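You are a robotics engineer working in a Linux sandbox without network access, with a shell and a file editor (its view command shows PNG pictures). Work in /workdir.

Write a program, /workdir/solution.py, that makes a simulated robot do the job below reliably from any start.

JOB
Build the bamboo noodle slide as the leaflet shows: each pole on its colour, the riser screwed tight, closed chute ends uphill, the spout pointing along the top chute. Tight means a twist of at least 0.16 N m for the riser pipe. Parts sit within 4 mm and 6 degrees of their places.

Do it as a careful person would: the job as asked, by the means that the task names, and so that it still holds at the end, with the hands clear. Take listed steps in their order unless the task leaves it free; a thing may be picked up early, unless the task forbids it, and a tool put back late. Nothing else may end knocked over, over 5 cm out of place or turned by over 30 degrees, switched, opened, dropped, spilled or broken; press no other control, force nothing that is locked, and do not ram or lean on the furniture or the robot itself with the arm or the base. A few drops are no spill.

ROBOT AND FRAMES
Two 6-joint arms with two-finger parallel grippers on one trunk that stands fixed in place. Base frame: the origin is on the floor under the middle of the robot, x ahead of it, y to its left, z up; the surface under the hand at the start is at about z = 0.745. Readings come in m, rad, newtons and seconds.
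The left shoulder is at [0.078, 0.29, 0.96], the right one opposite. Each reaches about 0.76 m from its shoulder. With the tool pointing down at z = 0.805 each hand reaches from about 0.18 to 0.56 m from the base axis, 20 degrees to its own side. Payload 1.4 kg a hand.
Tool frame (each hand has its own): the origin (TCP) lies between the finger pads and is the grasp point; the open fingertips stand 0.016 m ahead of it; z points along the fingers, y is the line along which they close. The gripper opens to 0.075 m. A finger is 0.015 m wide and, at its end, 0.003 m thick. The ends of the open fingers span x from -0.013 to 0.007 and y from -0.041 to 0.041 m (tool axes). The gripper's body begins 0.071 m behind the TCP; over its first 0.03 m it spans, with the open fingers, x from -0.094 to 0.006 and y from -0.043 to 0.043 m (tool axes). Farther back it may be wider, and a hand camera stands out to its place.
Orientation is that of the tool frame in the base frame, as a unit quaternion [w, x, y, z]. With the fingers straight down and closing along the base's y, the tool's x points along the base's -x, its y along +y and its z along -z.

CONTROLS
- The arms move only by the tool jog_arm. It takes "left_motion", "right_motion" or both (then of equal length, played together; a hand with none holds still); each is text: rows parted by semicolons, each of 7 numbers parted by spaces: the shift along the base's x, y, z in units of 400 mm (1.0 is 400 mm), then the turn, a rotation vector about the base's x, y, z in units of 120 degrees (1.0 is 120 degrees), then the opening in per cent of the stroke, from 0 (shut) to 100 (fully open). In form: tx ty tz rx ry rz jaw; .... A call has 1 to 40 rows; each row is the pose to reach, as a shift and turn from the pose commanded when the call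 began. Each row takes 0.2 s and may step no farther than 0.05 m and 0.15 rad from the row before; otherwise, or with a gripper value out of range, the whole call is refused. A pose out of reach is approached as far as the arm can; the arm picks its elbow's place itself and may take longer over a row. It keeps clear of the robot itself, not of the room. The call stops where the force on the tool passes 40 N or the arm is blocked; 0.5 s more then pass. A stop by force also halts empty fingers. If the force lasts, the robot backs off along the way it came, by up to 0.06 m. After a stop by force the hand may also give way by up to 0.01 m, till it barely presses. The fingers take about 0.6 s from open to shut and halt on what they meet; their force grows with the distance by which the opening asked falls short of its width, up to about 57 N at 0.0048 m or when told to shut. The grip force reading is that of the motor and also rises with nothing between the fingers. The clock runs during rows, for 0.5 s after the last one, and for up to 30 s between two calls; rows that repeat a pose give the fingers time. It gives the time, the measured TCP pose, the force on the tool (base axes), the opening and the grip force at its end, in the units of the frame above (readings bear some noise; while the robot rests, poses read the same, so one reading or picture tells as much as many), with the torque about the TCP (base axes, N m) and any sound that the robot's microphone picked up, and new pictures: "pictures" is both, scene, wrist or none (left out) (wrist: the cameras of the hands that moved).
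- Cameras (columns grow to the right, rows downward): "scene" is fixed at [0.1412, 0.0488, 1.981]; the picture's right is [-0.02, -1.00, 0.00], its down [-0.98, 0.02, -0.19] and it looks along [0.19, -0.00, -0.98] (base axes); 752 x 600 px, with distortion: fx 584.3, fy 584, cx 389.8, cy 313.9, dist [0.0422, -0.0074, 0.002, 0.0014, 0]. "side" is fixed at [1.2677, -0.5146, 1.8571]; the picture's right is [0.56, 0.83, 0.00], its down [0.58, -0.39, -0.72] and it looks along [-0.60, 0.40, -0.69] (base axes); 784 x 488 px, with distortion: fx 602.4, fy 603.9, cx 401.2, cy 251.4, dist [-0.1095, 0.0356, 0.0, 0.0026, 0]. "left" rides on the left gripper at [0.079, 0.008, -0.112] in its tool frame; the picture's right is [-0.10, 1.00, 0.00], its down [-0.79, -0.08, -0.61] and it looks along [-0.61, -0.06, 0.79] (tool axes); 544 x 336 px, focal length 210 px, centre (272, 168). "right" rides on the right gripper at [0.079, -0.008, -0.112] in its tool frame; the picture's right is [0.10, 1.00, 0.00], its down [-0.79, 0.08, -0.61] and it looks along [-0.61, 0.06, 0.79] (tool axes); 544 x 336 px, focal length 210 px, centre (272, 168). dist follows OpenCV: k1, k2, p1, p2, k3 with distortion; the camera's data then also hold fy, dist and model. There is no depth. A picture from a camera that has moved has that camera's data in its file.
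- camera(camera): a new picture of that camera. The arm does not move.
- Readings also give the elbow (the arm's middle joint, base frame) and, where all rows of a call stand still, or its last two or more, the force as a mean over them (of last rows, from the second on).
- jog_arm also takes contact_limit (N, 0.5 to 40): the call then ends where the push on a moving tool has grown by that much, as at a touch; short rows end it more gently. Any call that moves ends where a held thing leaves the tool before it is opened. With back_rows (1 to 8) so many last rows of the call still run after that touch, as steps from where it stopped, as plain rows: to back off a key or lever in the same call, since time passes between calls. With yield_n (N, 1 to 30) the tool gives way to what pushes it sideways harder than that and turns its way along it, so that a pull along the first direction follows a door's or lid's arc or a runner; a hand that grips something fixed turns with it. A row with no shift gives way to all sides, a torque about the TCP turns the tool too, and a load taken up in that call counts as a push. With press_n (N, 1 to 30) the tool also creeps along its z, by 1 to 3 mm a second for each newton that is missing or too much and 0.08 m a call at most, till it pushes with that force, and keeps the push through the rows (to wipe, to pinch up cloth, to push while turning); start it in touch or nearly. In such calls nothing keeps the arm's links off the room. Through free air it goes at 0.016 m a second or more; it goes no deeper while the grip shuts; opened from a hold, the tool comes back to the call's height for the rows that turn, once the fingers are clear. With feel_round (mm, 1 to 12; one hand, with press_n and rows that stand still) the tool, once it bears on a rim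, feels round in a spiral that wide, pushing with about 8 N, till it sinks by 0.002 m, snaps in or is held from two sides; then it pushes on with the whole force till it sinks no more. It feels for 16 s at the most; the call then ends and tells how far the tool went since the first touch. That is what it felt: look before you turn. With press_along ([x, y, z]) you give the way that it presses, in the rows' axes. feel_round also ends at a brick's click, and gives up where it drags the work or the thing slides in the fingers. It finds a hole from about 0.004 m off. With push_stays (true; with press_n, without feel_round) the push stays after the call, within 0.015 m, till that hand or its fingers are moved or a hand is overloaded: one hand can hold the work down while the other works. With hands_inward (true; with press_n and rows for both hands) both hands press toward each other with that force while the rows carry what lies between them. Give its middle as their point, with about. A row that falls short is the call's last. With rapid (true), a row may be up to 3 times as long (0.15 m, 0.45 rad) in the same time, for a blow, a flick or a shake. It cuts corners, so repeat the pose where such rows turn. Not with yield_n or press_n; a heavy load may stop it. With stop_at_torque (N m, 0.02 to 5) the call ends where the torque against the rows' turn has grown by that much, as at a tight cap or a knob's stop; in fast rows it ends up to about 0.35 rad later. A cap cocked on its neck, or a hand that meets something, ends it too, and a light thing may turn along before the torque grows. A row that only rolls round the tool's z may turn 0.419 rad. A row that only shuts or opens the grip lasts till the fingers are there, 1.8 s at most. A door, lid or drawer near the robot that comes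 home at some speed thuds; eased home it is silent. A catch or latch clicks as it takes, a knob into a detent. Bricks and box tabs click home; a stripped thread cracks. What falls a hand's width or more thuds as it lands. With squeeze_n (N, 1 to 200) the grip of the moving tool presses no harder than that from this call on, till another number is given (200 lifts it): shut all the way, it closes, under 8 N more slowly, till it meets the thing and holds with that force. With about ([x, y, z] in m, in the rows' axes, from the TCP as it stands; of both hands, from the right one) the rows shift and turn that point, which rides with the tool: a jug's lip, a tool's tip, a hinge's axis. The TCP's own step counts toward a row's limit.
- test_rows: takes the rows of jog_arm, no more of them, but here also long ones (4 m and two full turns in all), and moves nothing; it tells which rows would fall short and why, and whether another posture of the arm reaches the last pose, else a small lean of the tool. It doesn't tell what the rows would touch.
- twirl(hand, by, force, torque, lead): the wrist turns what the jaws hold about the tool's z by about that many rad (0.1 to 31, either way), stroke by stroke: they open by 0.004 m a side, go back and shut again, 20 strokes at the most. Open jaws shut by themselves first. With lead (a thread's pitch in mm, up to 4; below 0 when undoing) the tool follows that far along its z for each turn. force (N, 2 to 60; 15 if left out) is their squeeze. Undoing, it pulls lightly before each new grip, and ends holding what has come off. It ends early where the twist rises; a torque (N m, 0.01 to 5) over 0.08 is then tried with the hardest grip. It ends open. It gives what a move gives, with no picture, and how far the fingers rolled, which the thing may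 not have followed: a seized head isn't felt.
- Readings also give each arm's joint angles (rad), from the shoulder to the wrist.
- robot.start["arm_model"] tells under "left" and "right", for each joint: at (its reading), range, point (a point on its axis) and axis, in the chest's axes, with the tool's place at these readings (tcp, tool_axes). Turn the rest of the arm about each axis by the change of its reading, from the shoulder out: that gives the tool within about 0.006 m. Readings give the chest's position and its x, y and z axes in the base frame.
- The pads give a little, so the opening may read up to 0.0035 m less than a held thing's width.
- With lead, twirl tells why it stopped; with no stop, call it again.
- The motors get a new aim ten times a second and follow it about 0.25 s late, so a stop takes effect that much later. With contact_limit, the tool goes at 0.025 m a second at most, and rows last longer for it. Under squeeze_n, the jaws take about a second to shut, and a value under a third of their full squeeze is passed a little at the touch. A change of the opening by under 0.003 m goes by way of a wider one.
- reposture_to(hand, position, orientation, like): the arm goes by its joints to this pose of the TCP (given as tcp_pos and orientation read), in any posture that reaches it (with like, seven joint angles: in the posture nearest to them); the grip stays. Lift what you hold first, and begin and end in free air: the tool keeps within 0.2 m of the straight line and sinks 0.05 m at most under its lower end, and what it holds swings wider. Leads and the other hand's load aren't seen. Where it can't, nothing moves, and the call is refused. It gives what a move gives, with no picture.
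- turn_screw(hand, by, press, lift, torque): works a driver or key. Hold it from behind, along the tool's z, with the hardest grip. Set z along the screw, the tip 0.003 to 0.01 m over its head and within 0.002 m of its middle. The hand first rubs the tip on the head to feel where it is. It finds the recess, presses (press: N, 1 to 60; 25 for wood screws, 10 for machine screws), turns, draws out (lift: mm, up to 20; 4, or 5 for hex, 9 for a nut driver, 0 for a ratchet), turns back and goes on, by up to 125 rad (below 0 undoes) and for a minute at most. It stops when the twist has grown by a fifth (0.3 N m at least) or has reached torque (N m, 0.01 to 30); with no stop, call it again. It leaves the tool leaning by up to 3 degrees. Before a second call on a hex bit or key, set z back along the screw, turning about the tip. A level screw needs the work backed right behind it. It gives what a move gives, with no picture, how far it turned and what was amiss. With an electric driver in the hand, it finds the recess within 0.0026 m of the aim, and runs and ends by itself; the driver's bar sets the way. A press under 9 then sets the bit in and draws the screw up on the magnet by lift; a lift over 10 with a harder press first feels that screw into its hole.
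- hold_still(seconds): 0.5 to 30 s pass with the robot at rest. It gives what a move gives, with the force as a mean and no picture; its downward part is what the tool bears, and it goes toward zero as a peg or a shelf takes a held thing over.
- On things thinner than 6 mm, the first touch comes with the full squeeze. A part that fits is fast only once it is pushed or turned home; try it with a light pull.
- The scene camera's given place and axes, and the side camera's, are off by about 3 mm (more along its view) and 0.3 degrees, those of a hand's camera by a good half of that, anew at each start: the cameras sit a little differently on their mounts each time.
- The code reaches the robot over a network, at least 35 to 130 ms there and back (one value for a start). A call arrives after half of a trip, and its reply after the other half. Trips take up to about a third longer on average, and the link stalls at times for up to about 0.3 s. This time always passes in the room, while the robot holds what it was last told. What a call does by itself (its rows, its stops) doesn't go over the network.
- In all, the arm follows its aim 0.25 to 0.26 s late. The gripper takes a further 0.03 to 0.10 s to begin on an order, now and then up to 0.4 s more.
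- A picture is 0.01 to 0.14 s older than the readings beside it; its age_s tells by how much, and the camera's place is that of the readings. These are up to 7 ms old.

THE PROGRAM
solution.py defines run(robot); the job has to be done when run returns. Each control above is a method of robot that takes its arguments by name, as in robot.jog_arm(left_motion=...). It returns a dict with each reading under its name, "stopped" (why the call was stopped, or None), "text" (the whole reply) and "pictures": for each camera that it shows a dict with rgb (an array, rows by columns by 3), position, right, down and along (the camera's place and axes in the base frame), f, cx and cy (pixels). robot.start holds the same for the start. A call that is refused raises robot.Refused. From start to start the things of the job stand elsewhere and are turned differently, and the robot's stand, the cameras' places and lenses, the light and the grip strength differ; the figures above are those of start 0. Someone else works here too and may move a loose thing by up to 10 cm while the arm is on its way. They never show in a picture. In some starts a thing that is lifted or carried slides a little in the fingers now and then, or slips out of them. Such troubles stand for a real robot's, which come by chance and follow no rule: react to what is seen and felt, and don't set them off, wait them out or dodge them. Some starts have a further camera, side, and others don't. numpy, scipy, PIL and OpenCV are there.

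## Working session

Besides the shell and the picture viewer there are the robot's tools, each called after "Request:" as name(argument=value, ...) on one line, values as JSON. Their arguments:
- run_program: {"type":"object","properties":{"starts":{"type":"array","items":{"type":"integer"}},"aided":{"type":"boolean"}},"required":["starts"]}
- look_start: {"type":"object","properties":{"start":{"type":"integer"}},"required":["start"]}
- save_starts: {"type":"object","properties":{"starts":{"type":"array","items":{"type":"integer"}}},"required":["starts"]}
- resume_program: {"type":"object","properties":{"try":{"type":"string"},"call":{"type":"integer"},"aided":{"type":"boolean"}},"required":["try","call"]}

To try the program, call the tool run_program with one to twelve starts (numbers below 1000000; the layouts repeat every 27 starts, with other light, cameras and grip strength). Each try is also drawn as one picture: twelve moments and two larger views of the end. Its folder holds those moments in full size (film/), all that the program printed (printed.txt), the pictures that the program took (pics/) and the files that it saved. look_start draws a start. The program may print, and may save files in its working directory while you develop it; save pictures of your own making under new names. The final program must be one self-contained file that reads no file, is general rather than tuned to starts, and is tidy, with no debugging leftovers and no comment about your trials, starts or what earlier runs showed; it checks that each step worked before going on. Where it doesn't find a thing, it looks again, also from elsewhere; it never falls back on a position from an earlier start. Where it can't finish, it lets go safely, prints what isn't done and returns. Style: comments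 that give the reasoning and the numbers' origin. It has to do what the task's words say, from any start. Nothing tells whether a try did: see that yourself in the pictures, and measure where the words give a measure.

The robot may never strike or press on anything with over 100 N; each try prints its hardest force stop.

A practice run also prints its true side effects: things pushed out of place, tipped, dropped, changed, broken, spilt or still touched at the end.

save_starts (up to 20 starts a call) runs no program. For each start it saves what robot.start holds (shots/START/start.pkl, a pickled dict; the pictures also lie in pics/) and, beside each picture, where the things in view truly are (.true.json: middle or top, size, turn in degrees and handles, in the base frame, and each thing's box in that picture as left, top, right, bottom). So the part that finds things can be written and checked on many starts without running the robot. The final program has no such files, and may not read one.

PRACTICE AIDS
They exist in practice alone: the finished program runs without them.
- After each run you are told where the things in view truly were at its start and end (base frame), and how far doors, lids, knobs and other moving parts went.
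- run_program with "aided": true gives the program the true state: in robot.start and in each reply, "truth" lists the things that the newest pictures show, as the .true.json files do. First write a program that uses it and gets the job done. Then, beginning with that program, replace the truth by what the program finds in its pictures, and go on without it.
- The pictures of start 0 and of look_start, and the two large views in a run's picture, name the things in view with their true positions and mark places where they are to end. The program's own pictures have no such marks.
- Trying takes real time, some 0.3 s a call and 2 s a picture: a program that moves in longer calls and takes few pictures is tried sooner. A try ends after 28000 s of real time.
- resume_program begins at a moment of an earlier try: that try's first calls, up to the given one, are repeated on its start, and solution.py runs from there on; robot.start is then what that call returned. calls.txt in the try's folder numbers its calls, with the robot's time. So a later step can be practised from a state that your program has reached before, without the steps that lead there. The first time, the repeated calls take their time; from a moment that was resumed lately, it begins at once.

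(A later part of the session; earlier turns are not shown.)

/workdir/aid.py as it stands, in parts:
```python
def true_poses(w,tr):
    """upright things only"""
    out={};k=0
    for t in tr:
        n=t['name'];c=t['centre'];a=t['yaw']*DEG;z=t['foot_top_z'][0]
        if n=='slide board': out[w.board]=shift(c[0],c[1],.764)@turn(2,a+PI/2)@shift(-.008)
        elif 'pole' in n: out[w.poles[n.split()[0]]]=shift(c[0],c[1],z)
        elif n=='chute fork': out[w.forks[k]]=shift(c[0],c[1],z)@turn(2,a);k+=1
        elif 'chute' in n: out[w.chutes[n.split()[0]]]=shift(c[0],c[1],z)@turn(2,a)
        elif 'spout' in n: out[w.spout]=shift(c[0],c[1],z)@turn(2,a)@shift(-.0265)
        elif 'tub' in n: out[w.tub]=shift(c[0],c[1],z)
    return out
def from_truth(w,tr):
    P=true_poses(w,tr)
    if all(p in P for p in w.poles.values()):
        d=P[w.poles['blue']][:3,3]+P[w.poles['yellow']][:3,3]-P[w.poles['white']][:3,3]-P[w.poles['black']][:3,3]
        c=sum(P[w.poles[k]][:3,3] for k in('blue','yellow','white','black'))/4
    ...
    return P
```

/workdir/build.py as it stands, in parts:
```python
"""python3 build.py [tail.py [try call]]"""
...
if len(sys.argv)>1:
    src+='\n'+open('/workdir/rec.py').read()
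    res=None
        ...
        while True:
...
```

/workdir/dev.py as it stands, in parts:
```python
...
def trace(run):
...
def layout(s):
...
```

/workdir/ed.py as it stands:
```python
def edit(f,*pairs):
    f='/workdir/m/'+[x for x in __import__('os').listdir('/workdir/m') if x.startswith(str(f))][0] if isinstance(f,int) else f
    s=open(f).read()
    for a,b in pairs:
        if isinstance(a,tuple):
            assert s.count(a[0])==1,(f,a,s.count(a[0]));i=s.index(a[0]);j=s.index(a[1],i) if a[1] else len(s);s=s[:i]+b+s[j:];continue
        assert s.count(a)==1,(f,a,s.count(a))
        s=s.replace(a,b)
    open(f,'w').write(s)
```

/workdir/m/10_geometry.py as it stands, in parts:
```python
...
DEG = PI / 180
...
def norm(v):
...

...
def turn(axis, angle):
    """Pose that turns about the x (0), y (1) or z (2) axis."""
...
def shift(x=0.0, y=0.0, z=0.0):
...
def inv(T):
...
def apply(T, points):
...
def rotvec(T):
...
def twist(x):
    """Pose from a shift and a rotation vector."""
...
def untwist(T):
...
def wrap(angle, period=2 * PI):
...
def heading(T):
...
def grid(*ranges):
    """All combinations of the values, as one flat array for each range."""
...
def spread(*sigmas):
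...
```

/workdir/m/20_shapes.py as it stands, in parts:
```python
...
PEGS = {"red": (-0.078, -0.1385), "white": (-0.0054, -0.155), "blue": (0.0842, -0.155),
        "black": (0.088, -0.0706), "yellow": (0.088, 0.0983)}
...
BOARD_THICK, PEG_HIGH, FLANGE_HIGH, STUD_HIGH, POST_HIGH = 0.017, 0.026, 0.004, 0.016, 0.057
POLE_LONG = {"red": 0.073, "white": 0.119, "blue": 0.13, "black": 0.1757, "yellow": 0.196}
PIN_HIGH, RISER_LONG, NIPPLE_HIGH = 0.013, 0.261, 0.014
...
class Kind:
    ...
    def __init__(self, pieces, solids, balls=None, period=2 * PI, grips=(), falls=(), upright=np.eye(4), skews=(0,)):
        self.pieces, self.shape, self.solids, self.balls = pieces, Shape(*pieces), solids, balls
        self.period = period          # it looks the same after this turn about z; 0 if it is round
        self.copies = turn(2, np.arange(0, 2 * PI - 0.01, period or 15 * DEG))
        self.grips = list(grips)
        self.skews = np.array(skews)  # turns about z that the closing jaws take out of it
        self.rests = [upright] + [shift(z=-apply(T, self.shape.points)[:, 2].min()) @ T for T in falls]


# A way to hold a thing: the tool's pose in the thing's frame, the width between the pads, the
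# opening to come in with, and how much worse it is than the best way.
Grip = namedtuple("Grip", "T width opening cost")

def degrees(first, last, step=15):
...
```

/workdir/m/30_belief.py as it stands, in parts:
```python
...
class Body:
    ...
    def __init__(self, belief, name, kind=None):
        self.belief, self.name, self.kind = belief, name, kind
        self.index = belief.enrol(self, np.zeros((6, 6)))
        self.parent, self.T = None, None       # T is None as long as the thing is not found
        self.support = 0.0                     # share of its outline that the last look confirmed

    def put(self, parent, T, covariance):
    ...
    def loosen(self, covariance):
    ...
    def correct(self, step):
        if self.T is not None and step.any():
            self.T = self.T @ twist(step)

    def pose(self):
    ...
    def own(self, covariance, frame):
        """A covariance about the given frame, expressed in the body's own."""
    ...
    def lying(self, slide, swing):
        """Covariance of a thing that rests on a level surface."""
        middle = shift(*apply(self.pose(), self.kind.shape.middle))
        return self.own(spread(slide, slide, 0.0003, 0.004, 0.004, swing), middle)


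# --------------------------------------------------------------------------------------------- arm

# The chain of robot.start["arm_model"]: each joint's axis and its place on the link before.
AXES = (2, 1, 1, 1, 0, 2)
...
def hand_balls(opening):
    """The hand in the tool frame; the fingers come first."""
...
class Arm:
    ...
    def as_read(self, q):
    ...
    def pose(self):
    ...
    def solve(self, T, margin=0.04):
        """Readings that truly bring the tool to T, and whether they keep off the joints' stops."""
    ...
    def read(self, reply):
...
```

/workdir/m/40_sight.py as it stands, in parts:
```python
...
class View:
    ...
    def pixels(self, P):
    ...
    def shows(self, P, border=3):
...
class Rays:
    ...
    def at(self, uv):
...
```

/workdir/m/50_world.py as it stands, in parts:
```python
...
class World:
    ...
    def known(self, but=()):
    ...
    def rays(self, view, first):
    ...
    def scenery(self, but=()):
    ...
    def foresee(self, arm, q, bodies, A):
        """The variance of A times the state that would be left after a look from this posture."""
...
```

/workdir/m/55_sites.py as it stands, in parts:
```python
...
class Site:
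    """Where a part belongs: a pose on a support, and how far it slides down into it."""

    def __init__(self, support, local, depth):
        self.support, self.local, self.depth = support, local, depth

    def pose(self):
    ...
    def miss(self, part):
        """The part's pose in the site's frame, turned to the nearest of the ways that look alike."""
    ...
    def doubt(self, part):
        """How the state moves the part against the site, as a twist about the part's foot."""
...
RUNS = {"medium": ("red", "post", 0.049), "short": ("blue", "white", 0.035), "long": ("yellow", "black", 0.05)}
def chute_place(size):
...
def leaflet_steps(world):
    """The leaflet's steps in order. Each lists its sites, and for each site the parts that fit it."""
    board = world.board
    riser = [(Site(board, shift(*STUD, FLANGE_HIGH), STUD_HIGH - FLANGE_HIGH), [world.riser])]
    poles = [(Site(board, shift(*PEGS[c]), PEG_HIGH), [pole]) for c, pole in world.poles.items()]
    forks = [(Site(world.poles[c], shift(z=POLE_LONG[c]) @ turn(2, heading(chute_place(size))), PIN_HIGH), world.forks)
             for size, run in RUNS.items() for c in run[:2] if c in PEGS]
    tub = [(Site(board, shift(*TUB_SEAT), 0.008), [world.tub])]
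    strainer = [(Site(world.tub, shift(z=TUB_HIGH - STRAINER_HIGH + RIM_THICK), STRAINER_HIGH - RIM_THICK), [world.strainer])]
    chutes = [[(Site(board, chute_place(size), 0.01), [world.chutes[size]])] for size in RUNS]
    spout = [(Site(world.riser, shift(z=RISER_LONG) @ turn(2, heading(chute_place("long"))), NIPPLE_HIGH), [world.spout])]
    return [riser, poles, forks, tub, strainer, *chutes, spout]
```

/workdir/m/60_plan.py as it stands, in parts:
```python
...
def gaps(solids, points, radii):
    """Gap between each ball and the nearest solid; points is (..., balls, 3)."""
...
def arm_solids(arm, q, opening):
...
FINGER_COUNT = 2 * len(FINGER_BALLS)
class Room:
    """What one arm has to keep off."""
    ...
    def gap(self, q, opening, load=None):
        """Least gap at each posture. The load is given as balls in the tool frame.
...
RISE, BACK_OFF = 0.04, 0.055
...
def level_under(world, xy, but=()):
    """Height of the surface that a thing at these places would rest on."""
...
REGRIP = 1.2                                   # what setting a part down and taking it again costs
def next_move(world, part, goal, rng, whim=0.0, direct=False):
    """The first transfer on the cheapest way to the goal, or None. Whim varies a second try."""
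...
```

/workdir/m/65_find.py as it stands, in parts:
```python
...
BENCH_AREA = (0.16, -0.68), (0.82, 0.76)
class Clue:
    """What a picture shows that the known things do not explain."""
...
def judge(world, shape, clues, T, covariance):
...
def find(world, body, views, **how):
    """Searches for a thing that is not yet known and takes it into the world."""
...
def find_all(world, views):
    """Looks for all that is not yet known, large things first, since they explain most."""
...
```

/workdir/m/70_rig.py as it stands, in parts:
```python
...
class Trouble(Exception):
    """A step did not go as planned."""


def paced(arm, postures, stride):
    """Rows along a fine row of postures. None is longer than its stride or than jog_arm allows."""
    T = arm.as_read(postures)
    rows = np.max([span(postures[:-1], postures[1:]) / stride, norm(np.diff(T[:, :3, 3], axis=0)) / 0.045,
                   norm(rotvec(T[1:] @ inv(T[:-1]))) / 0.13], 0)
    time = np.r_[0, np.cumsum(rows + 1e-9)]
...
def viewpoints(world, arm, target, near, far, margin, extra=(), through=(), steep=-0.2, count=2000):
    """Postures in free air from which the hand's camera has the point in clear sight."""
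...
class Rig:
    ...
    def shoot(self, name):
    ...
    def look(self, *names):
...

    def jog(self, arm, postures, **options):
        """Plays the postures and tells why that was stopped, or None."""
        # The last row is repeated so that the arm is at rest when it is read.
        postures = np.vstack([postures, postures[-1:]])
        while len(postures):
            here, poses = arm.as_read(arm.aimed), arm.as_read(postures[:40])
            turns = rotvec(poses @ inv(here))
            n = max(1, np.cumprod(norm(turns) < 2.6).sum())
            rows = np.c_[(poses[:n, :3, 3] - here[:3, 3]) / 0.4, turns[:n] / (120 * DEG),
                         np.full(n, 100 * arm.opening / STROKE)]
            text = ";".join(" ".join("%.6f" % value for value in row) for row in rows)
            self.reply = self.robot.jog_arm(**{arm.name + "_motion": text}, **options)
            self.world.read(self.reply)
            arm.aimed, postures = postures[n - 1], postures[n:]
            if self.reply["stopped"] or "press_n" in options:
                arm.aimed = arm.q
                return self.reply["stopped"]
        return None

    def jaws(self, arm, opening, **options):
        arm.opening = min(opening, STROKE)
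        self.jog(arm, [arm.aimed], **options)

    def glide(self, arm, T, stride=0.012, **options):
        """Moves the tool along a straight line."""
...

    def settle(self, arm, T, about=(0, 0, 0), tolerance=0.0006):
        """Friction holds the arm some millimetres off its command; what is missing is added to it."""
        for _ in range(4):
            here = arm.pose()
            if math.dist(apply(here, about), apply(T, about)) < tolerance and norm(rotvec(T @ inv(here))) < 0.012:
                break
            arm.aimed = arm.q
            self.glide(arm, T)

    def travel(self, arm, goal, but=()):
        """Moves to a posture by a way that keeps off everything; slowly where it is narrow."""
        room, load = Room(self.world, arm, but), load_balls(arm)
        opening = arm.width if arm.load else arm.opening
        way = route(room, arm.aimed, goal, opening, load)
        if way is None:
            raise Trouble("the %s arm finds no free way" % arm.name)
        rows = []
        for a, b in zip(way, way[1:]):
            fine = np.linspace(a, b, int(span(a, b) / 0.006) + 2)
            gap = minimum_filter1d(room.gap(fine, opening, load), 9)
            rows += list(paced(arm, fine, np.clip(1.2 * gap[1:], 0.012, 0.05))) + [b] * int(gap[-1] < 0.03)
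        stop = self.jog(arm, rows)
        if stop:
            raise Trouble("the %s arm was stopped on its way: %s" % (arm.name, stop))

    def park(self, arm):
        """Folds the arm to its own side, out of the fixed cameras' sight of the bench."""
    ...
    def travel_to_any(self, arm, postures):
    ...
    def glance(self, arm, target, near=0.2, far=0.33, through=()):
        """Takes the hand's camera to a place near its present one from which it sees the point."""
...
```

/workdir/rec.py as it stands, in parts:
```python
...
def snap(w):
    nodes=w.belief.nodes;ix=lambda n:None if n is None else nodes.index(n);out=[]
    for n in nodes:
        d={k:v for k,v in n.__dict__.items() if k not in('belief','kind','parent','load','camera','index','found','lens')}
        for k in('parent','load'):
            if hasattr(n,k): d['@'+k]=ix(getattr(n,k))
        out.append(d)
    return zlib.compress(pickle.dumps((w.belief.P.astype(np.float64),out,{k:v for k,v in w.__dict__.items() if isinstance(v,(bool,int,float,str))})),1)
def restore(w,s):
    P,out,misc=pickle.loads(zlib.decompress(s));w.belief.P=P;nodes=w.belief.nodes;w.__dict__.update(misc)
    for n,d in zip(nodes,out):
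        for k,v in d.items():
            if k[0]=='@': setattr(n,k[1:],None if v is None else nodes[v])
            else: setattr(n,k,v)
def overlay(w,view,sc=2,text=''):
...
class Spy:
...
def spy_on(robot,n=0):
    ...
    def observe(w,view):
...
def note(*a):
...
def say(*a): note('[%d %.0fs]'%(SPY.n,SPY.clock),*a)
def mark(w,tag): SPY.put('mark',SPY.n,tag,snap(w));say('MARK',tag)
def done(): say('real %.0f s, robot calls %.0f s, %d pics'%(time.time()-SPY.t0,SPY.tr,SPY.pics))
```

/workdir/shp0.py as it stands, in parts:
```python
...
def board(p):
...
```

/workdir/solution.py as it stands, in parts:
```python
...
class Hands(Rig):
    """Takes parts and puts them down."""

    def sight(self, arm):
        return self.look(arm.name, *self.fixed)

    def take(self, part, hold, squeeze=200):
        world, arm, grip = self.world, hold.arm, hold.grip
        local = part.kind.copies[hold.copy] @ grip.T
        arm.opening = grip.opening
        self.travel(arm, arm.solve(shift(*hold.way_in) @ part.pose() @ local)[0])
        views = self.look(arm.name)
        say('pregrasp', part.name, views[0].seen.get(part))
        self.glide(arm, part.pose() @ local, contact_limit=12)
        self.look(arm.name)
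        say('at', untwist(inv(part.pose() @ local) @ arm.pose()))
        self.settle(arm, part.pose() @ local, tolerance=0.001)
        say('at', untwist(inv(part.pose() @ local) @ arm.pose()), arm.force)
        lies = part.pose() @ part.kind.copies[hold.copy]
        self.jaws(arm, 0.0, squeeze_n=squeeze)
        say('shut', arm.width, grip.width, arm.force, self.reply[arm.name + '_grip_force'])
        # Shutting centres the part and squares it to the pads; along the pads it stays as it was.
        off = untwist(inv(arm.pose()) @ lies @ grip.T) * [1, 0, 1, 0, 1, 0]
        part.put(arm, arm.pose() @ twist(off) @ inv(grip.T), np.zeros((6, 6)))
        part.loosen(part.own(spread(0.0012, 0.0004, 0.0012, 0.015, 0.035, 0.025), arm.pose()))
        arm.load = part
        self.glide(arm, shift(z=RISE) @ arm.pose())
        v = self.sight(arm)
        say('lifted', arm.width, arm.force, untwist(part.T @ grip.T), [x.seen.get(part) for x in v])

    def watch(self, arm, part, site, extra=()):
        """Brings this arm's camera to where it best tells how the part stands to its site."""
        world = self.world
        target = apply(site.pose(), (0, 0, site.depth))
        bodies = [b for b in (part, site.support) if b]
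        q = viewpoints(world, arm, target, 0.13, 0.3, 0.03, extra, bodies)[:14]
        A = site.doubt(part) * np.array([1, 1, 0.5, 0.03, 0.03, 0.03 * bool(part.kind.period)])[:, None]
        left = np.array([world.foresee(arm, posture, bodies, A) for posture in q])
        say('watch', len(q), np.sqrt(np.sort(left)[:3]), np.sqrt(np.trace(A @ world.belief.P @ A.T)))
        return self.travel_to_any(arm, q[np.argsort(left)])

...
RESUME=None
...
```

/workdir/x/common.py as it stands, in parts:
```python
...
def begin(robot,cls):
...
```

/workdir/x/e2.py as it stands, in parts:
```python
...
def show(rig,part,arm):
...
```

```bash
cd /workdir; cat > m/75_hands.py <<'E'
# ---------------------------------------------------------------------------------------- handling

def tally(body, views):
    """Edge points of the body that the pictures confirm, and those that they ought to show."""
    return np.sum([view.seen.get(body, (0, 0)) for view in views], 0)


class Hands(Rig):
    """Takes parts and puts them down."""

    def confirm(self, body, views, slack):
        """Whether the pictures show the body where it is believed, or else within the slack of that."""
        hits, count = tally(body, views)
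        if hits >= 0.55 * count:
            return True
        found = judge(self.world, body.kind.shape, [Clue(self.world, view, [body]) for view in views], body.pose(), slack)
        say('refit', body.name, hits, count, found[1:], untwist(inv(body.pose()) @ found.T))
        if found.edges < max(0.5, hits / count):
            return hits >= 0.4 * count
        body.put(body.parent, body.kind.like(found.T, body.pose()), slack / 16)
        for view in views:
            self.world.observe(view)
        return True

    def check_load(self, arm, *others):
        """Looks how the part lies in the fingers now; it can slide along the pads at any time."""
        part = arm.load
        slack = part.own(spread(0.006, 0.001, 0.006, 0.03, 0.15, 0.03), arm.pose())
        part.loosen(slack / 36)
        views = self.look(arm.name, *others)
        say('load', part.name, untwist(part.T @ arm.grip.T), tally(part, views), arm.width)
        if not self.confirm(part, views, slack):
            raise Trouble("the %s is not seen in the hand" % part.name)

    def rise(self, arm):
        """Lifts the hand by RISE, and by the centimetre that it sags where it can reach that."""
        extra = 0.012 * arm.solve(shift(z=RISE + 0.012) @ arm.pose(), 0.02)[1]
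        self.glide(arm, shift(z=RISE + extra) @ arm.pose())

    def take(self, part, hold):
        arm, grip, planned = hold.arm, hold.grip, part.pose()

        def tool():
            return part.pose() @ hold.copy @ grip.T

        arm.opening = grip.opening
        self.travel(arm, arm.solve(shift(*hold.way_in) @ tool())[0])
        part.loosen(part.lying(0.0015, 0.015))
        views = self.look(arm.name)
        say('pregrasp', part.name, tally(part, views), untwist(inv(planned) @ part.pose()))
        if not self.confirm(part, views, part.lying(0.012, 0.2)):
            self.relocate(part, views)
            raise Trouble("the %s is not where it was" % part.name)
        if norm(apply(part.pose(), part.kind.balls[:, :3]) - apply(planned, part.kind.balls[:, :3])).max() > 0.012:
            raise Trouble("the %s has moved" % part.name)
        # It comes in by stages, each of which makes up for the lag of the one before.
        self.step(arm, shift(*0.55 * hold.way_in) @ tool())
        self.look(arm.name)
        self.step(arm, shift(*0.15 * hold.way_in) @ tool())
        self.settle(arm, tool(), 0.0015)
        say('at', untwist(inv(tool()) @ arm.pose()), arm.force)
        if math.dist(arm.pose()[:3, 3], tool()[:3, 3]) > 0.005:
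            self.glide(arm, shift(*hold.way_in) @ arm.pose())
            raise Trouble("the hand does not get to the %s" % part.name)
        lies, turned = tool(), wrap(heading(hold.copy), part.kind.period) if part.kind.period else 0.0
        self.jaws(arm, 0.0, squeeze_n=200)
        say('shut', arm.width, grip.width, arm.force)
        # The pads give by up to 3.5 mm.
        if not -0.005 < arm.width - grip.width < 0.003:
            self.jaws(arm, grip.opening)
            self.glide(arm, shift(*hold.way_in) @ arm.pose())
            part.loosen(part.lying(0.005, 0.1))
            raise Trouble("the %s does not lie well in the fingers" % part.name)
        # Shutting centres the part and squares it to the pads; along the pads it stays as it was.
        off = untwist(inv(arm.pose()) @ lies) * [1, 0, 1, 0, 1, 0]
        part.put(arm, arm.pose() @ twist(off) @ inv(grip.T), np.zeros((6, 6)))
        part.loosen(part.own(spread(0.0012, 0.0004, 0.0012, 0.03, 0.035, 0.04), arm.pose()))
        arm.load, arm.grip, part.site = part, grip, None
        if hold.slide.any():
            self.glide(arm, shift(*hold.slide) @ arm.pose())
        self.rise(arm)
        self.check_load(arm)

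    def watch(self, arm, part, site, extra):
        """Brings this arm's camera to where it best tells how the part stands to its site."""
        world = self.world
        bodies = [part, site.support]
        q = viewpoints(world, arm, apply(site.pose(), (0, 0, site.depth)), 0.13, 0.3, 0.03, extra, bodies)[:14]
        A = site.doubt(part) * np.array([1, 1, 0.5, 0.03, 0.03, 0.03 * bool(part.kind.period)])[:, None]
        left = np.array([world.foresee(arm, posture, bodies, A) for posture in q])
        say('watch', len(q), np.sqrt(np.sort(left)[:1]), np.sqrt(np.trace(A @ world.belief.P @ A.T)))
        return self.travel_to_any(arm, q[np.argsort(left)])

    def put(self, part, site, hold):
        world, arm = self.world, hold.arm
        other = world.other(arm)

        def tool(height):
            return shift(z=height) @ site.pose() @ hold.copy @ inv(part.T)

        q, reached = arm.solve(tool(RISE), 0.01)
        if not reached:
            raise Trouble("the %s lies otherwise in the hand than planned" % part.name)
        self.travel(arm, q)
        eyes = [arm.name]
        if site.support is None:
            self.check_load(arm)
            self.step(arm, tool(0.008))
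            self.glide(arm, tool(-0.003), 0.005)
        else:
            site.support.loosen(site.support.wobble())
            self.check_load(arm, *self.fixed)
            self.step(arm, tool(site.depth + 0.013))
            later = [s for T in (tool(0), shift(*hold.way_in) @ tool(0)) for s in arm_solids(arm, arm.solve(T)[0], hold.grip.opening)]
            eyes += [other.name] * self.watch(other, part, site, later)
            self.insert(arm, site, tool, eyes)
        self.release(arm, site, hold.way_in, eyes)

    def insert(self, arm, site, tool, eyes):
        """Lowers the held part into its site. Pegs and pins find their holes from 2 mm off."""
        part = arm.load
        for attempt in range(5):
            self.check_load(*[arm] + eyes[1:])
            self.step(arm, tool(site.depth + 0.008))
            self.look(*eyes)
            # Steps that all lead down keep each joint on one side of its friction.
            for height in (0.0045, 0.002, 0.002, 0.002):
                self.step(arm, tool(site.depth + height))
                say(' step', site.miss(part)[:3, 3] * 1e3)
                if height < 0.003 and norm(site.miss(part)[:2, 3]) < 0.001:
                    break
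            A = site.doubt(part)
            say('hover', site.miss(part)[:2, 2] / DEG, np.sqrt(np.diag(A @ self.world.belief.P @ A.T))[:3] * 1e3)
            self.glide(arm, tool(max(site.depth - 0.011, -0.004)), 0.004)
            say(' first', site.miss(part)[:3, 3] * 1e3, arm.force)
            if site.miss(part)[2, 3] < site.depth - 0.003:
                if site.threaded:
                    return
                self.glide(arm, tool(-0.006), 0.005)
                self.check_load(*[arm] + eyes[1:])
                say(' down', site.miss(part)[:3, 3] * 1e3, arm.force)
                if site.miss(part)[2, 3] < max(0.003, site.depth / 3):
                    return
            self.glide(arm, tool(site.depth + 0.013))
            site.support.loosen(site.support.wobble())
        raise Trouble("the %s does not go in" % part.name)

    def release(self, arm, site, way_out, eyes):
        part = arm.load
        # The command goes back to where the hand is, or the hand would jump as it opens.
        self.jog(arm, [arm.q])
        at, arm.load = part.kind.like(part.pose(), site.pose()), None
        self.jaws(arm, arm.grip.opening)
        part.put(site.support, at, spread([0.002] * 3, 0.02, 0.02, 0.03))
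        part.site = site if site.support else None
        self.glide(arm, shift(*way_out) @ arm.pose())
        views = self.look(*eyes)
        found = self.confirm(part, views, spread([0.006] * 3, 0.06, 0.06, 0.15))
        m = site.miss(part)
        say('RESULT', part.name, 'site' if site.support else 'station', m[:3, 3] * 1e3, rotvec(m) / DEG, tally(part, views), found)
        if not found:
            self.relocate(part, views)
            raise Trouble("the %s did not stay where it was put" % part.name)

    def relocate(self, body, views):
        """Searches the pictures for a thing that has left its place, first close by."""
        middle = apply(body.pose(), body.kind.shape.middle)[:2]
        body.T = body.site = None
        near = np.maximum(middle - 0.14, BENCH_AREA[0]), np.minimum(middle + 0.14, BENCH_AREA[1])
        views = views + self.look(*self.fixed)
        find(self.world, body, views, rests=body.kind.rests, area=near)
        say('relocate', body.name, middle, body.T is not None and body.pose()[:3, 3])
E
cat > m/80_screw.py <<'E'
# ---------------------------------------------------------------------------------------- screwing

def widest_sweep(world, axis):
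    """The arm, the grip and the row of headings with which the riser can be turned farthest in one go."""
    kind, yaws, body = world.riser.kind, degrees(-175, 180, 5)[::-1], hand_balls(0.0)[FINGER_COUNT:]
    grips = [g for g in kind.grips if gaps(kind.solids, apply(g.T, body[:, :3]), body[:, 3]).min() > 0.012]
    best = 0, None, None, None
    for arm in world.arms:
        q, ok = arm.solve(axis @ turn(2, yaws)[:, None] @ np.array([g.T for g in grips]), 0.25)
        ok[ok] = Room(world, arm, [world.riser], alone=True).gap(q[ok], grips[0].opening) > 0.015
        for grip, column in zip(grips, ok.T):
            run = max(np.split(np.arange(len(yaws)), np.flatnonzero(np.diff(column)) + 1), key=lambda k: column[k].sum())
            if column[run].sum() > best[0]:
                best = len(run), arm, grip, yaws[run]
    return best[1:]


class Wrench(Hands):
    """Screws the riser onto its stud, stroke by stroke."""

    def screw(self, site):
        world, riser = self.world, self.world.riser

        def axis():
            return shift(z=site.miss(riser)[2, 3]) @ site.pose()

        arm, grip, yaws = widest_sweep(world, axis())
        say('sweep', arm.name, grip.T[2, 3], np.arccos(-grip.T[2, 2]) / DEG, yaws[[0, -1]] / DEG)
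        self.park(world.other(arm))
        arm.opening = grip.opening
        middle = axis() @ turn(2, yaws[len(yaws) // 2]) @ grip.T
        self.travel(arm, arm.solve(middle @ shift(z=-BACK_OFF))[0])
        self.look(arm.name)
        self.glide(arm, axis() @ turn(2, yaws[len(yaws) // 2]) @ grip.T)

        def swing(turns, drop=0.0, **options):
            tools = shift(z=-drop * np.linspace(0, 1, len(turns))) @ axis() @ turn(2, turns) @ grip.T
            return self.jog(arm, paced(arm, arm.solve(tools)[0], 0.05), **options)

        def state():
            lag = untwist(arm.as_read(arm.aimed)) * 0
            d = arm.as_read(arm.aimed), arm.as_read(arm.q)
            return 'lag', (d[0][:3, 3] - d[1][:3, 3]).round(4) * 1e3, rotvec(d[0] @ inv(d[1])).round(3), 'F', arm.force.round(1), 'M', arm.moment

        swing(yaws[:len(yaws) // 2 + 1])
        say('air', *state())
        swing(yaws[::-1])
        self.look(arm.name)
        self.settle(arm, axis() @ turn(2, yaws[0]) @ grip.T, 0.0015)
        swing(yaws)
        say('air', *state())
        self.look(arm.name)
        swing(yaws[::-1])
        self.watch(world.other(arm), riser, site, [s for y in yaws[::6] for s in arm_solids(arm, arm.solve(axis() @ turn(2, y) @ grip.T)[0], 0.05)])
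        for stroke in range(STROKES):
            self.settle(arm, axis() @ turn(2, yaws[0]) @ grip.T, 0.0015)
            self.jaws(arm, 0.0, squeeze_n=10)
            say('stroke', stroke, arm.width, self.reply[arm.name + '_grip_force'], *state())
            swing(yaws, 0.003)
            say('   end', *state())
            self.jaws(arm, grip.opening)
            swing(yaws[::-1])
            riser.loosen(spread(0.0003, 0.0003, 0.001, 0.005, 0.005, 0))
            world.board.loosen(world.board.wobble())
            self.look('left', 'right')
            m = site.miss(riser)
            say('   riser', m[:3, 3] * 1e3, m[:2, 2] / DEG, 'board', world.board.T[:2, 3], heading(world.board.T))
        swing(yaws[:len(yaws) // 2 + 1])
        self.glide(arm, arm.pose() @ shift(z=-BACK_OFF))
E
cat > t.py <<'E'
exec(open('ed.py').read())
edit(20,("""        self.rests = [upright] + [shift(z=-apply(T, self.shape.points)[:, 2].min()) @ T for T in falls]
""","""        self.rests = [upright] + [shift(z=-apply(T, self.shape.points)[:, 2].min()) @ T for T in falls]

    def like(self, T, other):
        \"\"\"The pose T; that of a round thing is turned about its axis to match the other pose.\"\"\"
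        return T if self.period else T @ turn(2, -heading(inv(other) @ T))
"""))
edit(30,("""        self.support = 0.0                     # share of its outline that the last look confirmed
""","""        self.site = None                       # the site that it was put into
"""),
("""        if self.T is not None and step.any():
            self.T = self.T @ twist(step)
""","""        if self.T is not None and step.any():
            self.T = self.T @ twist(step * [1, 1, 1, 1, 1, self.kind is None or self.kind.period > 0])
"""),
("""0.004, 0.004, swing), middle)
""","""0.004, 0.004, swing), middle)

    def wobble(self):
        \"\"\"Covariance of what a touch does to it: a part rocks in its seat, the board slides.\"\"\"
        return spread(0.0005, 0.0005, 0.0001, 0.008, 0.008, 0.0) if self.parent else self.lying(0.0005, 0.002)
"""))
edit(55,("""    def __init__(self, support, local, depth):
        self.support, self.local, self.depth = support, local, depth
""","""    def __init__(self, support, local, depth, threaded=False):
        self.support, self.local, self.depth, self.threaded = support, local, depth, threaded
"""),("STUD_HIGH - FLANGE_HIGH), [world.riser]","STUD_HIGH - FLANGE_HIGH, True), [world.riser]"),
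("""    poles = [(Site(board, shift(*PEGS[c]), PEG_HIGH), [pole]) for c, pole in world.poles.items()]
    forks = [(Site(world.poles[c], shift(z=POLE_LONG[c]) @ turn(2, heading(chute_place(size))), PIN_HIGH), world.forks)
             for size, run in RUNS.items() for c in run[:2] if c in PEGS]
""","""    # The tall poles stand farthest away and come first, so that no hand has to reach over a near one.
    order = sorted(PEGS, key=POLE_LONG.get, reverse=True)
    ways = {c: turn(2, heading(chute_place(size))) for size, run in RUNS.items() for c in run[:2]}
    poles = [(Site(board, shift(*PEGS[c]), PEG_HIGH), [world.poles[c]]) for c in order]
    forks = [(Site(world.poles[c], shift(z=POLE_LONG[c]) @ ways[c], PIN_HIGH), world.forks) for c in order]
"""))
edit(70,(("    def jog(self, arm","        # The last row"),'''    def jog(self, arm, postures, **options):
        """Plays the postures. Tells whether a stop that the options ask for has ended that."""
'''),
(("""            if self.reply["stopped"] or "press_n" in options:""","    def jaws("),'''            stop = self.reply["stopped"]
            if stop:
                arm.aimed = arm.q
            if arm.load and arm.width < arm.grip.width / 2 - 0.002:
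                part, arm.load = arm.load, None
                part.put(None, part.pose(), np.zeros((6, 6)))
                raise Dropped(part)
            if stop and "stop_at_torque" not in options:
                raise Trouble("the %s arm was stopped: %s" % (arm.name, stop))
            if stop:
                return True
        return False

'''),
(("    def settle(self","    def travel(self"),'''    def step(self, arm, T):
        """Glides to T and adds to the command what friction has held the arm back by so far."""
        arm.aimed = arm.q
        self.glide(arm, T)

    def settle(self, arm, T, tolerance):
        for _ in range(3):
            if math.dist(arm.pose()[:3, 3], T[:3, 3]) < tolerance and norm(rotvec(T @ inv(arm.pose()))) < 0.025:
                break
            self.step(arm, T)

'''),
("""        stop = self.jog(arm, rows)
        if stop:
            raise Trouble("the %s arm was stopped on its way: %s" % (arm.name, stop))
""","""        self.jog(arm, rows)
"""),
('''    """A step did not go as planned."""
''','''    """A step did not go as planned."""


class Dropped(Trouble):
    def __init__(self, part):
        super().__init__("the %s has left the fingers" % part.name)
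        self.part = part
'''))
edit('/workdir/rec.py',("'camera','index','found','lens')","'camera','index','found','lens','site')"),
("        out.append(d)\n","        if getattr(n,'site',None): d['#site']=(ix(n.site.support),n.site.local)\n        out.append(d)\n"),
("            else: setattr(n,k,v)","            elif k=='#site': n.site=min((s for st in getattr(w,'steps',None) or leaflet_steps(w) for s,_ in st if s.support is nodes[v[0]]),key=lambda s:np.abs(s.local-v[1]).sum())\n            else: setattr(n,k,v)"))
E
python3 t.py
cat > x/e4.py <<'E'
import traceback
STROKES=18
def run(robot):
    rig=begin(robot,Wrench);w=rig.world;rng=np.random.default_rng(0)
    try:
        site,(part,)=leaflet_steps(w)[0][0]
        m=next_move(w,part,site,rng);say('plan',m.cost,m.hold.arm.name)
        rig.take(part,m.hold.before);m=next_move(w,part,site,rng)
        rig.put(part,site,m.hold)
        for a in w.arms: rig.park(a)
        mark(w,'riser on');rig.screw(site)
    except Trouble: note(traceback.format_exc())
    finally: done()
E
python3 build.py x/e4.py
```

```text
(no output)
```

```bash
cd /workdir; cat > m/85_build.py <<'E'
# ---------------------------------------------------------------------------------------- building

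def fits(site, part):
    """The task allows 4 mm and 6 degrees; a quarter of that is kept for errors of sight."""
    miss = site.miss(part)
    off = apply(miss, part.kind.shape.middle) - part.kind.shape.middle
    return site.threaded or (norm(off) < 0.003 and norm(rotvec(miss)) < 4.5 * DEG)


class Builder(Wrench):
    """Works through the leaflet, and after each step looks what is left to do."""

    def __init__(self, robot):
        super().__init__(robot)
        self.steps = self.world.steps = leaflet_steps(self.world)
        self.rng = np.random.default_rng(0)
        self.goal, self.setbacks = None, 0

    def overview(self):
        for arm in self.world.arms:
            self.park(arm)
        return self.look(*self.fixed)

    def survey(self):
        """Finds the things from above, then looks at them from close by, which also trues the arms."""
        world = self.world
        left, right = world.arms
        for arm in world.arms:
            self.park(arm)
        if not find(world, world.board, [self.shoot(name) for name in self.fixed], area=((0.2, -0.25), (0.55, 0.4))):
            raise Trouble("the board is not found")
        find_all(world, self.look(*self.fixed))
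        views = self.look(*self.fixed)
        board, rack = world.board.pose(), world.rack.pose()
        for arm, targets in ((left, apply(board, [(0, 0.1, 0.02), (0.05, 0.4, 0.02), (0.22, 0.25, 0.02), (0.2, 0, 0.02)])),
                             (right, [apply(board, (0, -0.1, 0.02)),
                                      *apply(rack, [(-0.2, 0, 0.04), (0, -0.14, 0.03), (0.11, 0, 0.03), (0.05, 0.14, 0.03)])])):
            for target in targets:
                views += self.glance(arm, target, far=0.4)
            self.park(arm)
        find_all(world, views)
        world.surveying = False
        say('missing', [b.name for b in world.things if b.T is None])

    def hunt(self, part):
        """Searches for a missing part: from above, then by hand, first where nothing could be seen."""
        world, views = self.world, self.overview()
        cells = np.c_[tuple(grid(*(np.arange(a + 0.03, b, 0.03) for a, b in zip(*BENCH_AREA))))]
        cells = np.c_[cells, level_under(world, cells) + 0.015]
        want = np.ones(len(cells))
        fresh = views
        for _ in range(12):
            if find(world, part, fresh) or find(world, part, views[-6:], rests=part.kind.rests):
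                return
            for view in fresh:
                P = apply(inv(view.T), cells)
                want[view.shows(P) & (world.rays(view, world.scenery()).at(view.pixels(P))[0] > P[:, 2] - 0.01)] *= 0.2
            near = norm(cells[:, None] - cells) < 0.05
            k = np.argmax(near @ want * np.exp(-(norm(cells - world.board.T[:3, 3]) / 0.4) ** 4))
            want[near[k]] *= 0.3
            arm = world.arms[cells[k, 1] < world.board.T[1, 3]]
            self.park(world.other(arm))
            fresh = self.glance(arm, cells[k], far=0.4)
            say('hunt', part.name, cells[k], len(fresh))
            views += fresh
        raise Trouble("the %s is not found" % part.name)

    def examine(self, body):
        """Looks at a thing from close by, and searches for it if it is not there."""
        world = self.world
        middle = apply(body.pose(), body.kind.shape.middle)
        body.loosen(body.wobble())
        for arm in sorted(world.arms, key=lambda arm: math.dist(arm.shoulder[:3, 3], middle)):
            self.park(world.other(arm))
            views = self.glance(arm, middle, 0.16, 0.3, [body])
            if views:
                say('examine', body.name, tally(body, views))
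                if not self.confirm(body, views, body.lying(0.012, 0.15) + 25 * body.wobble()):
                    self.relocate(body, views)
                return

    def inspect(self):
        """Looks from above whether all is still where it was."""
        views = self.overview()
        low = []
        for body in self.world.known():
            hits, count = tally(body, views)
            if hits < 0.5 * count:
                low.append('%s %d/%d' % (body.name, hits, count))
            if count > 20 and hits < 0.25 * count and body is not self.world.leaflet:
                self.examine(body)
        say('inspect', low)

    def open_sites(self):
        """What is left of the first step that is not done."""
        for step in self.steps:
            todo = [(site, parts) for site, parts in step if not any(p.site is site and fits(site, p) for p in parts)]
            if todo:
                return todo
        return []

    def choose(self, todo):
        """The next transfer, and the site that it serves."""
        world, whim = self.world, 0.4 * min(self.setbacks, 4)
        for site, parts in todo:
            free = [p for p in parts if p.site is site] or [p for p in parts if p.site is None]
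            if all(p.T is None for p in free):
                self.hunt(free[0])
            free = [p for p in free if p.T is not None]
            for direct in (True, False):
                moves = [m for p in free for m in [next_move(world, p, site, self.rng, whim, direct)] if m]
                best = min(moves, key=lambda move: move.cost, default=None)
                if best and (best.cost < REGRIP or not direct):
                    return best, site
        raise Trouble("no hand can bring the %s to its place" % todo[0][1][0].name)

    def advance(self):
        """Does one transfer. Tells whether there was anything left to do."""
        world = self.world
        part = next((arm.load for arm in world.arms if arm.load), None)
        if part is None:
            self.inspect()
            mark(world, 'cycle')
            todo = self.open_sites()
            if not todo:
                return False
            move, self.goal = self.choose(todo)
            part, h = move.part, move.hold.before
            say('PLAN', part.name, h.arm.name, 'direct' if move.site is self.goal else move.site.local[:3, 3], '%.2f' % move.cost, h.grip.T[:3, 3], h.grip.T[:3, 2], h.grip.width)
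            self.park(world.other(move.hold.arm))
            self.take(part, move.hold.before)
        # The way on is planned afresh for the grip as it has turned out.
        move = next_move(world, part, self.goal, self.rng)
        if move is None:
            raise Trouble("there is no place for the %s" % part.name)
        say('then', 'direct' if move.site is self.goal else move.site.local[:3, 3], '%.2f' % move.cost)
        self.put(part, move.site, move.hold)
        if move.site.threaded:
            self.screw(move.site)
        if move.site is self.goal:
            self.setbacks = 0
        return True

    def build(self):
        while self.setbacks < 4:
            try:
                if not self.advance():
                    return
            except Trouble as trouble:
                say('TROUBLE', trouble)
                print(trouble)
                self.setbacks += 1
                if isinstance(trouble, Dropped):
                    self.relocate(trouble.part, [])
E
cat > x/common.py <<'E'
import traceback
def begin(robot,cls=Builder):
    if RESUME:
        spy=spy_on(robot,RESUME[0]);names=[d['name'] for d in pickle.loads(zlib.decompress(base64.b64decode(RESUME[1])))[1][2:6] if 'grey' in d]
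        st=dict(robot.start);st['pictures']={c:robot.camera(camera=c)['pictures'][c] for c in names}
        spy.start=st;rig=cls(spy);restore(rig.world,base64.b64decode(RESUME[1]))
        for c in st['pictures']: rig.world.view(c,st['pictures'][c])
        return rig
    rig=cls(spy_on(robot));rig.survey();mark(rig.world,'surveyed');return rig
E
python3 - <<'E'
import pickle
for s in (0,1,2,3,4,5): print(s,pickle.load(open(f'/workdir/shots/{s}/start.pkl','rb'))['left_tcp_pos'])
E
cat > x/e4.py <<'E'
STROKES=18
def run(robot):
    rig=begin(robot);w=rig.world
    try:
        if abs(w.board.T[1,3]-.154)<.004 or abs(w.board.T[1,3]+.012)<.004: del rig.steps[1:]
        else: del rig.steps[0]
        rig.build()
    except Exception: note(traceback.format_exc())
    finally: done()
E
python3 build.py x/e4.py; python3 - <<'E'
exec(open('/workdir/dev.py').read())
for s in range(27): print(s,layout(s).board.T[:2,3].round(3),end='; ')
E
```

```text
0 [0.2996, 0.1453, 0.9993]
1 [0.3113, 0.1188, 0.9996]
2 [0.2866, 0.4196, 0.9957]
3 [0.2568, 0.0911, 0.9991]
4 [0.269, 0.0494, 0.9997]
5 [0.2653, 0.0688, 0.9999]
0 [0.329 0.154]; 1 [0.275 0.088]; 2 [0.29  0.053]; 3 [0.341 0.117]; 4 [0.328 0.007]; 5 [0.28 0.04]; 6 [0.296 0.004]; 7 [ 0.336 -0.   ]; 8 [ 0.33  -0.012]; 9 [0.279 0.087]; 10 [0.276 0.14 ]; 11 [0.339 0.104]; 12 [0.332 0.095]; 13 [0.288 0.109]; 14 [0.304 0.157]; 15 [ 0.387 -0.047]; 16 [ 0.31  -0.013]; 17 [0.329 0.05 ]; 18 [0.296 0.091]; 19 [0.334 0.058]; 20 [0.343 0.144]; 21 [ 0.396 -0.037]; 22 [0.383 0.009]; 23 [0.327 0.151]; 24 [0.284 0.04 ]; 25 [0.421 0.112]; 26 [0.346 0.053]; 
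```

Request:
run_program(starts=[0,8,1,3,4])

```text
start 0: the program ran to its end; ended at 80 s after 41 calls; force stops 0; side effects: fl riser is still touched; picture: runs/013_start0/film.png
truly, at the start (base frame, m): slide board middle [0.337, 0.154, 0.803], turned -89.0 degrees; medium chute middle [0.321, 0.507, 0.757], turned -180.0 degrees; short chute middle [0.284, 0.43, 0.757], turned 180.0 degrees; long chute middle [0.385, 0.608, 0.757], turned -167.0 degrees; red banded pole middle [0.471, -0.193, 0.808], turned -92.0 degrees; chute fork middle [0.517, 0.091, 0.765], turned -1.0 degrees; blue banded pole middle [0.473, -0.133, 0.836], turned -92.0 degrees; chute fork middle [0.544, -0.011, 0.765], turned -179.0 degrees; white banded pole middle [0.47, -0.253, 0.831], turned -92.0 degrees; chute fork middle [0.46, -0.321, 0.765], turned 99.0 degrees; yellow banded pole middle [0.533, -0.135, 0.87], turned -92.0 degrees; chute fork middle [0.659, -0.133, 0.765], turned 151.0 degrees; black banded pole middle [0.53, -0.254, 0.859], turned -92.0 degrees; chute fork middle [0.379, -0.279, 0.765], turned 1.0 degrees; bamboo spout middle [0.258, -0.317, 0.762], turned -11.0 degrees; wooden tub middle [0.271, -0.165, 0.769], turned -93.0 degrees
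truly, at the end (base frame, m): slide board middle [0.337, 0.154, 0.803], turned -89.0 degrees; medium chute middle [0.321, 0.507, 0.757], turned -180.0 degrees; short chute middle [0.284, 0.43, 0.757], turned 180.0 degrees; long chute middle [0.385, 0.608, 0.757], turned -167.0 degrees; red banded pole middle [0.471, -0.193, 0.808], turned -92.0 degrees; chute fork middle [0.517, 0.091, 0.765], turned -1.0 degrees; blue banded pole middle [0.473, -0.133, 0.836], turned -92.0 degrees; chute fork middle [0.544, -0.011, 0.765], turned -179.0 degrees; white banded pole middle [0.47, -0.253, 0.831], turned -92.0 degrees; chute fork middle [0.46, -0.321, 0.765], turned 99.0 degrees; yellow banded pole middle [0.533, -0.135, 0.87], turned -92.0 degrees; chute fork middle [0.659, -0.133, 0.765], turned 151.0 degrees; black banded pole middle [0.53, -0.254, 0.859], turned -92.0 degrees; chute fork middle [0.379, -0.279, 0.765], turned 1.0 degrees; bamboo spout middle [0.258, -0.317, 0.762], turned -11.0 degrees; wooden tub middle [0.271, -0.165, 0.769], turned -93.0 degrees

start 8: the program ran to its end; ended at 76 s after 41 calls; force stops 0; side effects: fl riser is still touched; picture: runs/013_start8/film.png
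truly, at the start (base frame, m): slide board middle [0.338, -0.012, 0.803], turned -90.0 degrees; medium chute middle [0.363, 0.359, 0.757], turned -179.0 degrees; short chute middle [0.293, 0.268, 0.757], turned -172.0 degrees; long chute middle [0.335, 0.484, 0.757], turned -169.0 degrees; red banded pole middle [0.506, -0.329, 0.808], turned -89.0 degrees; chute fork middle [0.525, -0.475, 0.765], turned 41.0 degrees; blue banded pole middle [0.505, -0.269, 0.836], turned -89.0 degrees; chute fork middle [0.547, -0.066, 0.765], turned -36.0 degrees; white banded pole middle [0.506, -0.389, 0.831], turned -89.0 degrees; chute fork middle [0.679, -0.279, 0.765], turned 103.0 degrees; yellow banded pole middle [0.565, -0.268, 0.87], turned -89.0 degrees; chute fork middle [0.388, -0.277, 0.765], turned -88.0 degrees; black banded pole middle [0.566, -0.388, 0.859], turned -89.0 degrees; chute fork middle [0.356, -0.485, 0.765], turned -80.0 degrees; bamboo spout middle [0.43, -0.391, 0.762], turned -60.0 degrees; wooden tub middle [0.258, -0.319, 0.769], turned -93.0 degrees
truly, at the end (base frame, m): slide board middle [0.338, -0.012, 0.803], turned -90.0 degrees; medium chute middle [0.363, 0.359, 0.757], turned -179.0 degrees; short chute middle [0.293, 0.268, 0.757], turned -172.0 degrees; long chute middle [0.335, 0.484, 0.757], turned -169.0 degrees; red banded pole middle [0.506, -0.329, 0.808], turned -89.0 degrees; chute fork middle [0.525, -0.475, 0.765], turned 41.0 degrees; blue banded pole middle [0.505, -0.269, 0.836], turned -89.0 degrees; chute fork middle [0.547, -0.066, 0.765], turned -36.0 degrees; white banded pole middle [0.506, -0.389, 0.831], turned -89.0 degrees; chute fork middle [0.679, -0.279, 0.765], turned 103.0 degrees; yellow banded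 pole middle [0.565, -0.268, 0.87], turned -89.0 degrees; chute fork middle [0.388, -0.277, 0.765], turned -88.0 degrees; black banded pole middle [0.566, -0.388, 0.859], turned -89.0 degrees; chute fork middle [0.356, -0.485, 0.765], turned -80.0 degrees; bamboo spout middle [0.43, -0.391, 0.762], turned -60.0 degrees; wooden tub middle [0.258, -0.319, 0.769], turned -93.0 degrees

start 1: the program ran to its end; ended at 83 s after 40 calls; force stops 0; side effects: fl pole3 is still touched; picture: runs/013_start1/film.png
truly, at the start (base frame, m): slide board middle [0.283, 0.088, 0.803], turned -91.0 degrees; medium chute middle [0.317, 0.458, 0.757], turned -180.0 degrees; short chute middle [0.25, 0.366, 0.757], turned 175.0 degrees; long chute middle [0.387, 0.551, 0.757], turned -170.0 degrees; red banded pole middle [0.432, -0.234, 0.808], turned -96.0 degrees; chute fork middle [0.473, 0.028, 0.765], turned 144.0 degrees; blue banded pole middle [0.439, -0.174, 0.836], turned -96.0 degrees; chute fork middle [0.343, -0.353, 0.765], turned -15.0 degrees; white banded pole middle [0.426, -0.293, 0.831], turned -96.0 degrees; chute fork middle [0.599, -0.255, 0.765], turned 3.0 degrees; yellow banded pole middle [0.499, -0.181, 0.87], turned -96.0 degrees; chute fork middle [0.342, -0.273, 0.765], turned -108.0 degrees; black banded pole middle [0.485, -0.3, 0.859], turned -96.0 degrees; chute fork middle [0.449, -0.376, 0.765], turned -103.0 degrees; bamboo spout middle [0.208, -0.339, 0.762], turned 11.0 degrees; wooden tub middle [0.204, -0.216, 0.769], turned -91.0 degrees
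truly, at the end (base frame, m): slide board middle [0.283, 0.088, 0.803], turned -91.0 degrees; medium chute middle [0.317, 0.458, 0.757], turned -180.0 degrees; short chute middle [0.25, 0.366, 0.757], turned 175.0 degrees; long chute middle [0.387, 0.551, 0.757], turned -170.0 degrees; red banded pole middle [0.432, -0.234, 0.808], turned -96.0 degrees; chute fork middle [0.473, 0.028, 0.765], turned 144.0 degrees; blue banded pole middle [0.439, -0.174, 0.836], turned -96.0 degrees; chute fork middle [0.343, -0.353, 0.765], turned -15.0 degrees; white banded pole middle [0.426, -0.293, 0.831], turned -96.0 degrees; chute fork middle [0.599, -0.255, 0.765], turned 3.0 degrees; yellow banded pole middle [0.498, -0.181, 0.92], turned -96.0 degrees; chute fork middle [0.342, -0.273, 0.765], turned -108.0 degrees; black banded pole middle [0.485, -0.3, 0.859], turned -96.0 degrees; chute fork middle [0.449, -0.376, 0.765], turned -103.0 degrees; bamboo spout middle [0.208, -0.339, 0.762], turned 11.0 degrees; wooden tub middle [0.204, -0.216, 0.769], turned -91.0 degrees

start 3: the program ran to its end; ended at 79 s after 42 calls; force stops 0; side effects: fl pole3 is still touched; picture: runs/013_start3/film.png
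truly, at the start (base frame, m): slide board middle [0.349, 0.117, 0.803], turned -89.0 degrees; medium chute middle [0.36, 0.455, 0.757], turned -180.0 degrees; short chute middle [0.305, 0.37, 0.757], turned -180.0 degrees; long chute middle [0.372, 0.551, 0.757], turned 169.0 degrees; red banded pole middle [0.475, -0.23, 0.808], turned -90.0 degrees; chute fork middle [0.609, -0.362, 0.765], turned -166.0 degrees; blue banded pole middle [0.475, -0.17, 0.836], turned -90.0 degrees; chute fork middle [0.554, -0.085, 0.765], turned -144.0 degrees; white banded pole middle [0.475, -0.29, 0.831], turned -90.0 degrees; chute fork middle [0.67, -0.153, 0.765], turned -67.0 degrees; yellow banded pole middle [0.535, -0.17, 0.87], turned -90.0 degrees; chute fork middle [0.42, -0.182, 0.765], turned 4.0 degrees; black banded pole middle [0.535, -0.29, 0.859], turned -90.0 degrees; chute fork middle [0.665, -0.217, 0.765], turned 80.0 degrees; bamboo spout middle [0.281, -0.385, 0.762], turned -14.0 degrees; wooden tub middle [0.299, -0.263, 0.769], turned -84.0 degrees
truly, at the end (base frame, m): slide board middle [0.349, 0.117, 0.803], turned -89.0 degrees; medium chute middle [0.36, 0.455, 0.757], turned -180.0 degrees; short chute middle [0.305, 0.37, 0.757], turned -180.0 degrees; long chute middle [0.372, 0.551, 0.757], turned 169.0 degrees; red banded pole middle [0.475, -0.23, 0.808], turned -90.0 degrees; chute fork middle [0.609, -0.362, 0.765], turned -166.0 degrees; blue banded pole middle [0.475, -0.17, 0.836], turned -90.0 degrees; chute fork middle [0.554, -0.085, 0.765], turned -144.0 degrees; white banded pole middle [0.475, -0.29, 0.831], turned -90.0 degrees; chute fork middle [0.67, -0.153, 0.765], turned -67.0 degrees; yellow banded pole middle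 [0.531, -0.168, 0.904], turned -90.0 degrees; chute fork middle [0.42, -0.182, 0.765], turned 4.0 degrees; black banded pole middle [0.535, -0.29, 0.859], turned -90.0 degrees; chute fork middle [0.665, -0.217, 0.765], turned 80.0 degrees; bamboo spout middle [0.281, -0.385, 0.762], turned -14.0 degrees; wooden tub middle [0.299, -0.263, 0.769], turned -84.0 degrees

start 4: the program ran to its end; ended at 83 s after 41 calls; force stops 0; side effects: fl pole3 is still touched; picture: runs/013_start4/film.png
truly, at the start (base frame, m): slide board middle [0.336, 0.008, 0.803], turned -86.0 degrees; medium chute middle [0.36, 0.355, 0.757], turned -180.0 degrees; short chute middle [0.29, 0.28, 0.757], turned 180.0 degrees; long chute middle [0.456, 0.478, 0.757], turned -160.0 degrees; red banded pole middle [0.508, -0.326, 0.808], turned -91.0 degrees; chute fork middle [0.528, -0.067, 0.765], turned -155.0 degrees; blue banded pole middle [0.509, -0.266, 0.836], turned -91.0 degrees; chute fork middle [0.397, -0.258, 0.765], turned -127.0 degrees; white banded pole middle [0.507, -0.386, 0.831], turned -91.0 degrees; chute fork middle [0.427, -0.342, 0.765], turned -66.0 degrees; yellow banded pole middle [0.569, -0.267, 0.87], turned -91.0 degrees; chute fork middle [0.4, -0.419, 0.765], turned 136.0 degrees; black banded pole middle [0.567, -0.387, 0.859], turned -91.0 degrees; chute fork middle [0.606, -0.459, 0.765], turned 68.0 degrees; bamboo spout middle [0.256, -0.44, 0.762], turned 169.0 degrees; wooden tub middle [0.257, -0.305, 0.769], turned -86.0 degrees
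truly, at the end (base frame, m): slide board middle [0.336, 0.008, 0.803], turned -86.0 degrees; medium chute middle [0.36, 0.355, 0.757], turned -180.0 degrees; short chute middle [0.29, 0.28, 0.757], turned 180.0 degrees; long chute middle [0.456, 0.478, 0.757], turned -160.0 degrees; red banded pole middle [0.508, -0.326, 0.808], turned -91.0 degrees; chute fork middle [0.528, -0.067, 0.765], turned -155.0 degrees; blue banded pole middle [0.509, -0.266, 0.836], turned -91.0 degrees; chute fork middle [0.397, -0.258, 0.765], turned -127.0 degrees; white banded pole middle [0.507, -0.386, 0.831], turned -91.0 degrees; chute fork middle [0.427, -0.342, 0.765], turned -66.0 degrees; yellow banded pole middle [0.566, -0.266, 0.921], turned -91.0 degrees; chute fork middle [0.4, -0.419, 0.765], turned 136.0 degrees; black banded pole middle [0.567, -0.387, 0.859], turned -91.0 degrees; chute fork middle [0.606, -0.459, 0.765], turned 68.0 degrees; bamboo spout middle [0.256, -0.44, 0.762], turned 169.0 degrees; wooden tub middle [0.257, -0.305, 0.769], turned -86.0 degrees
```

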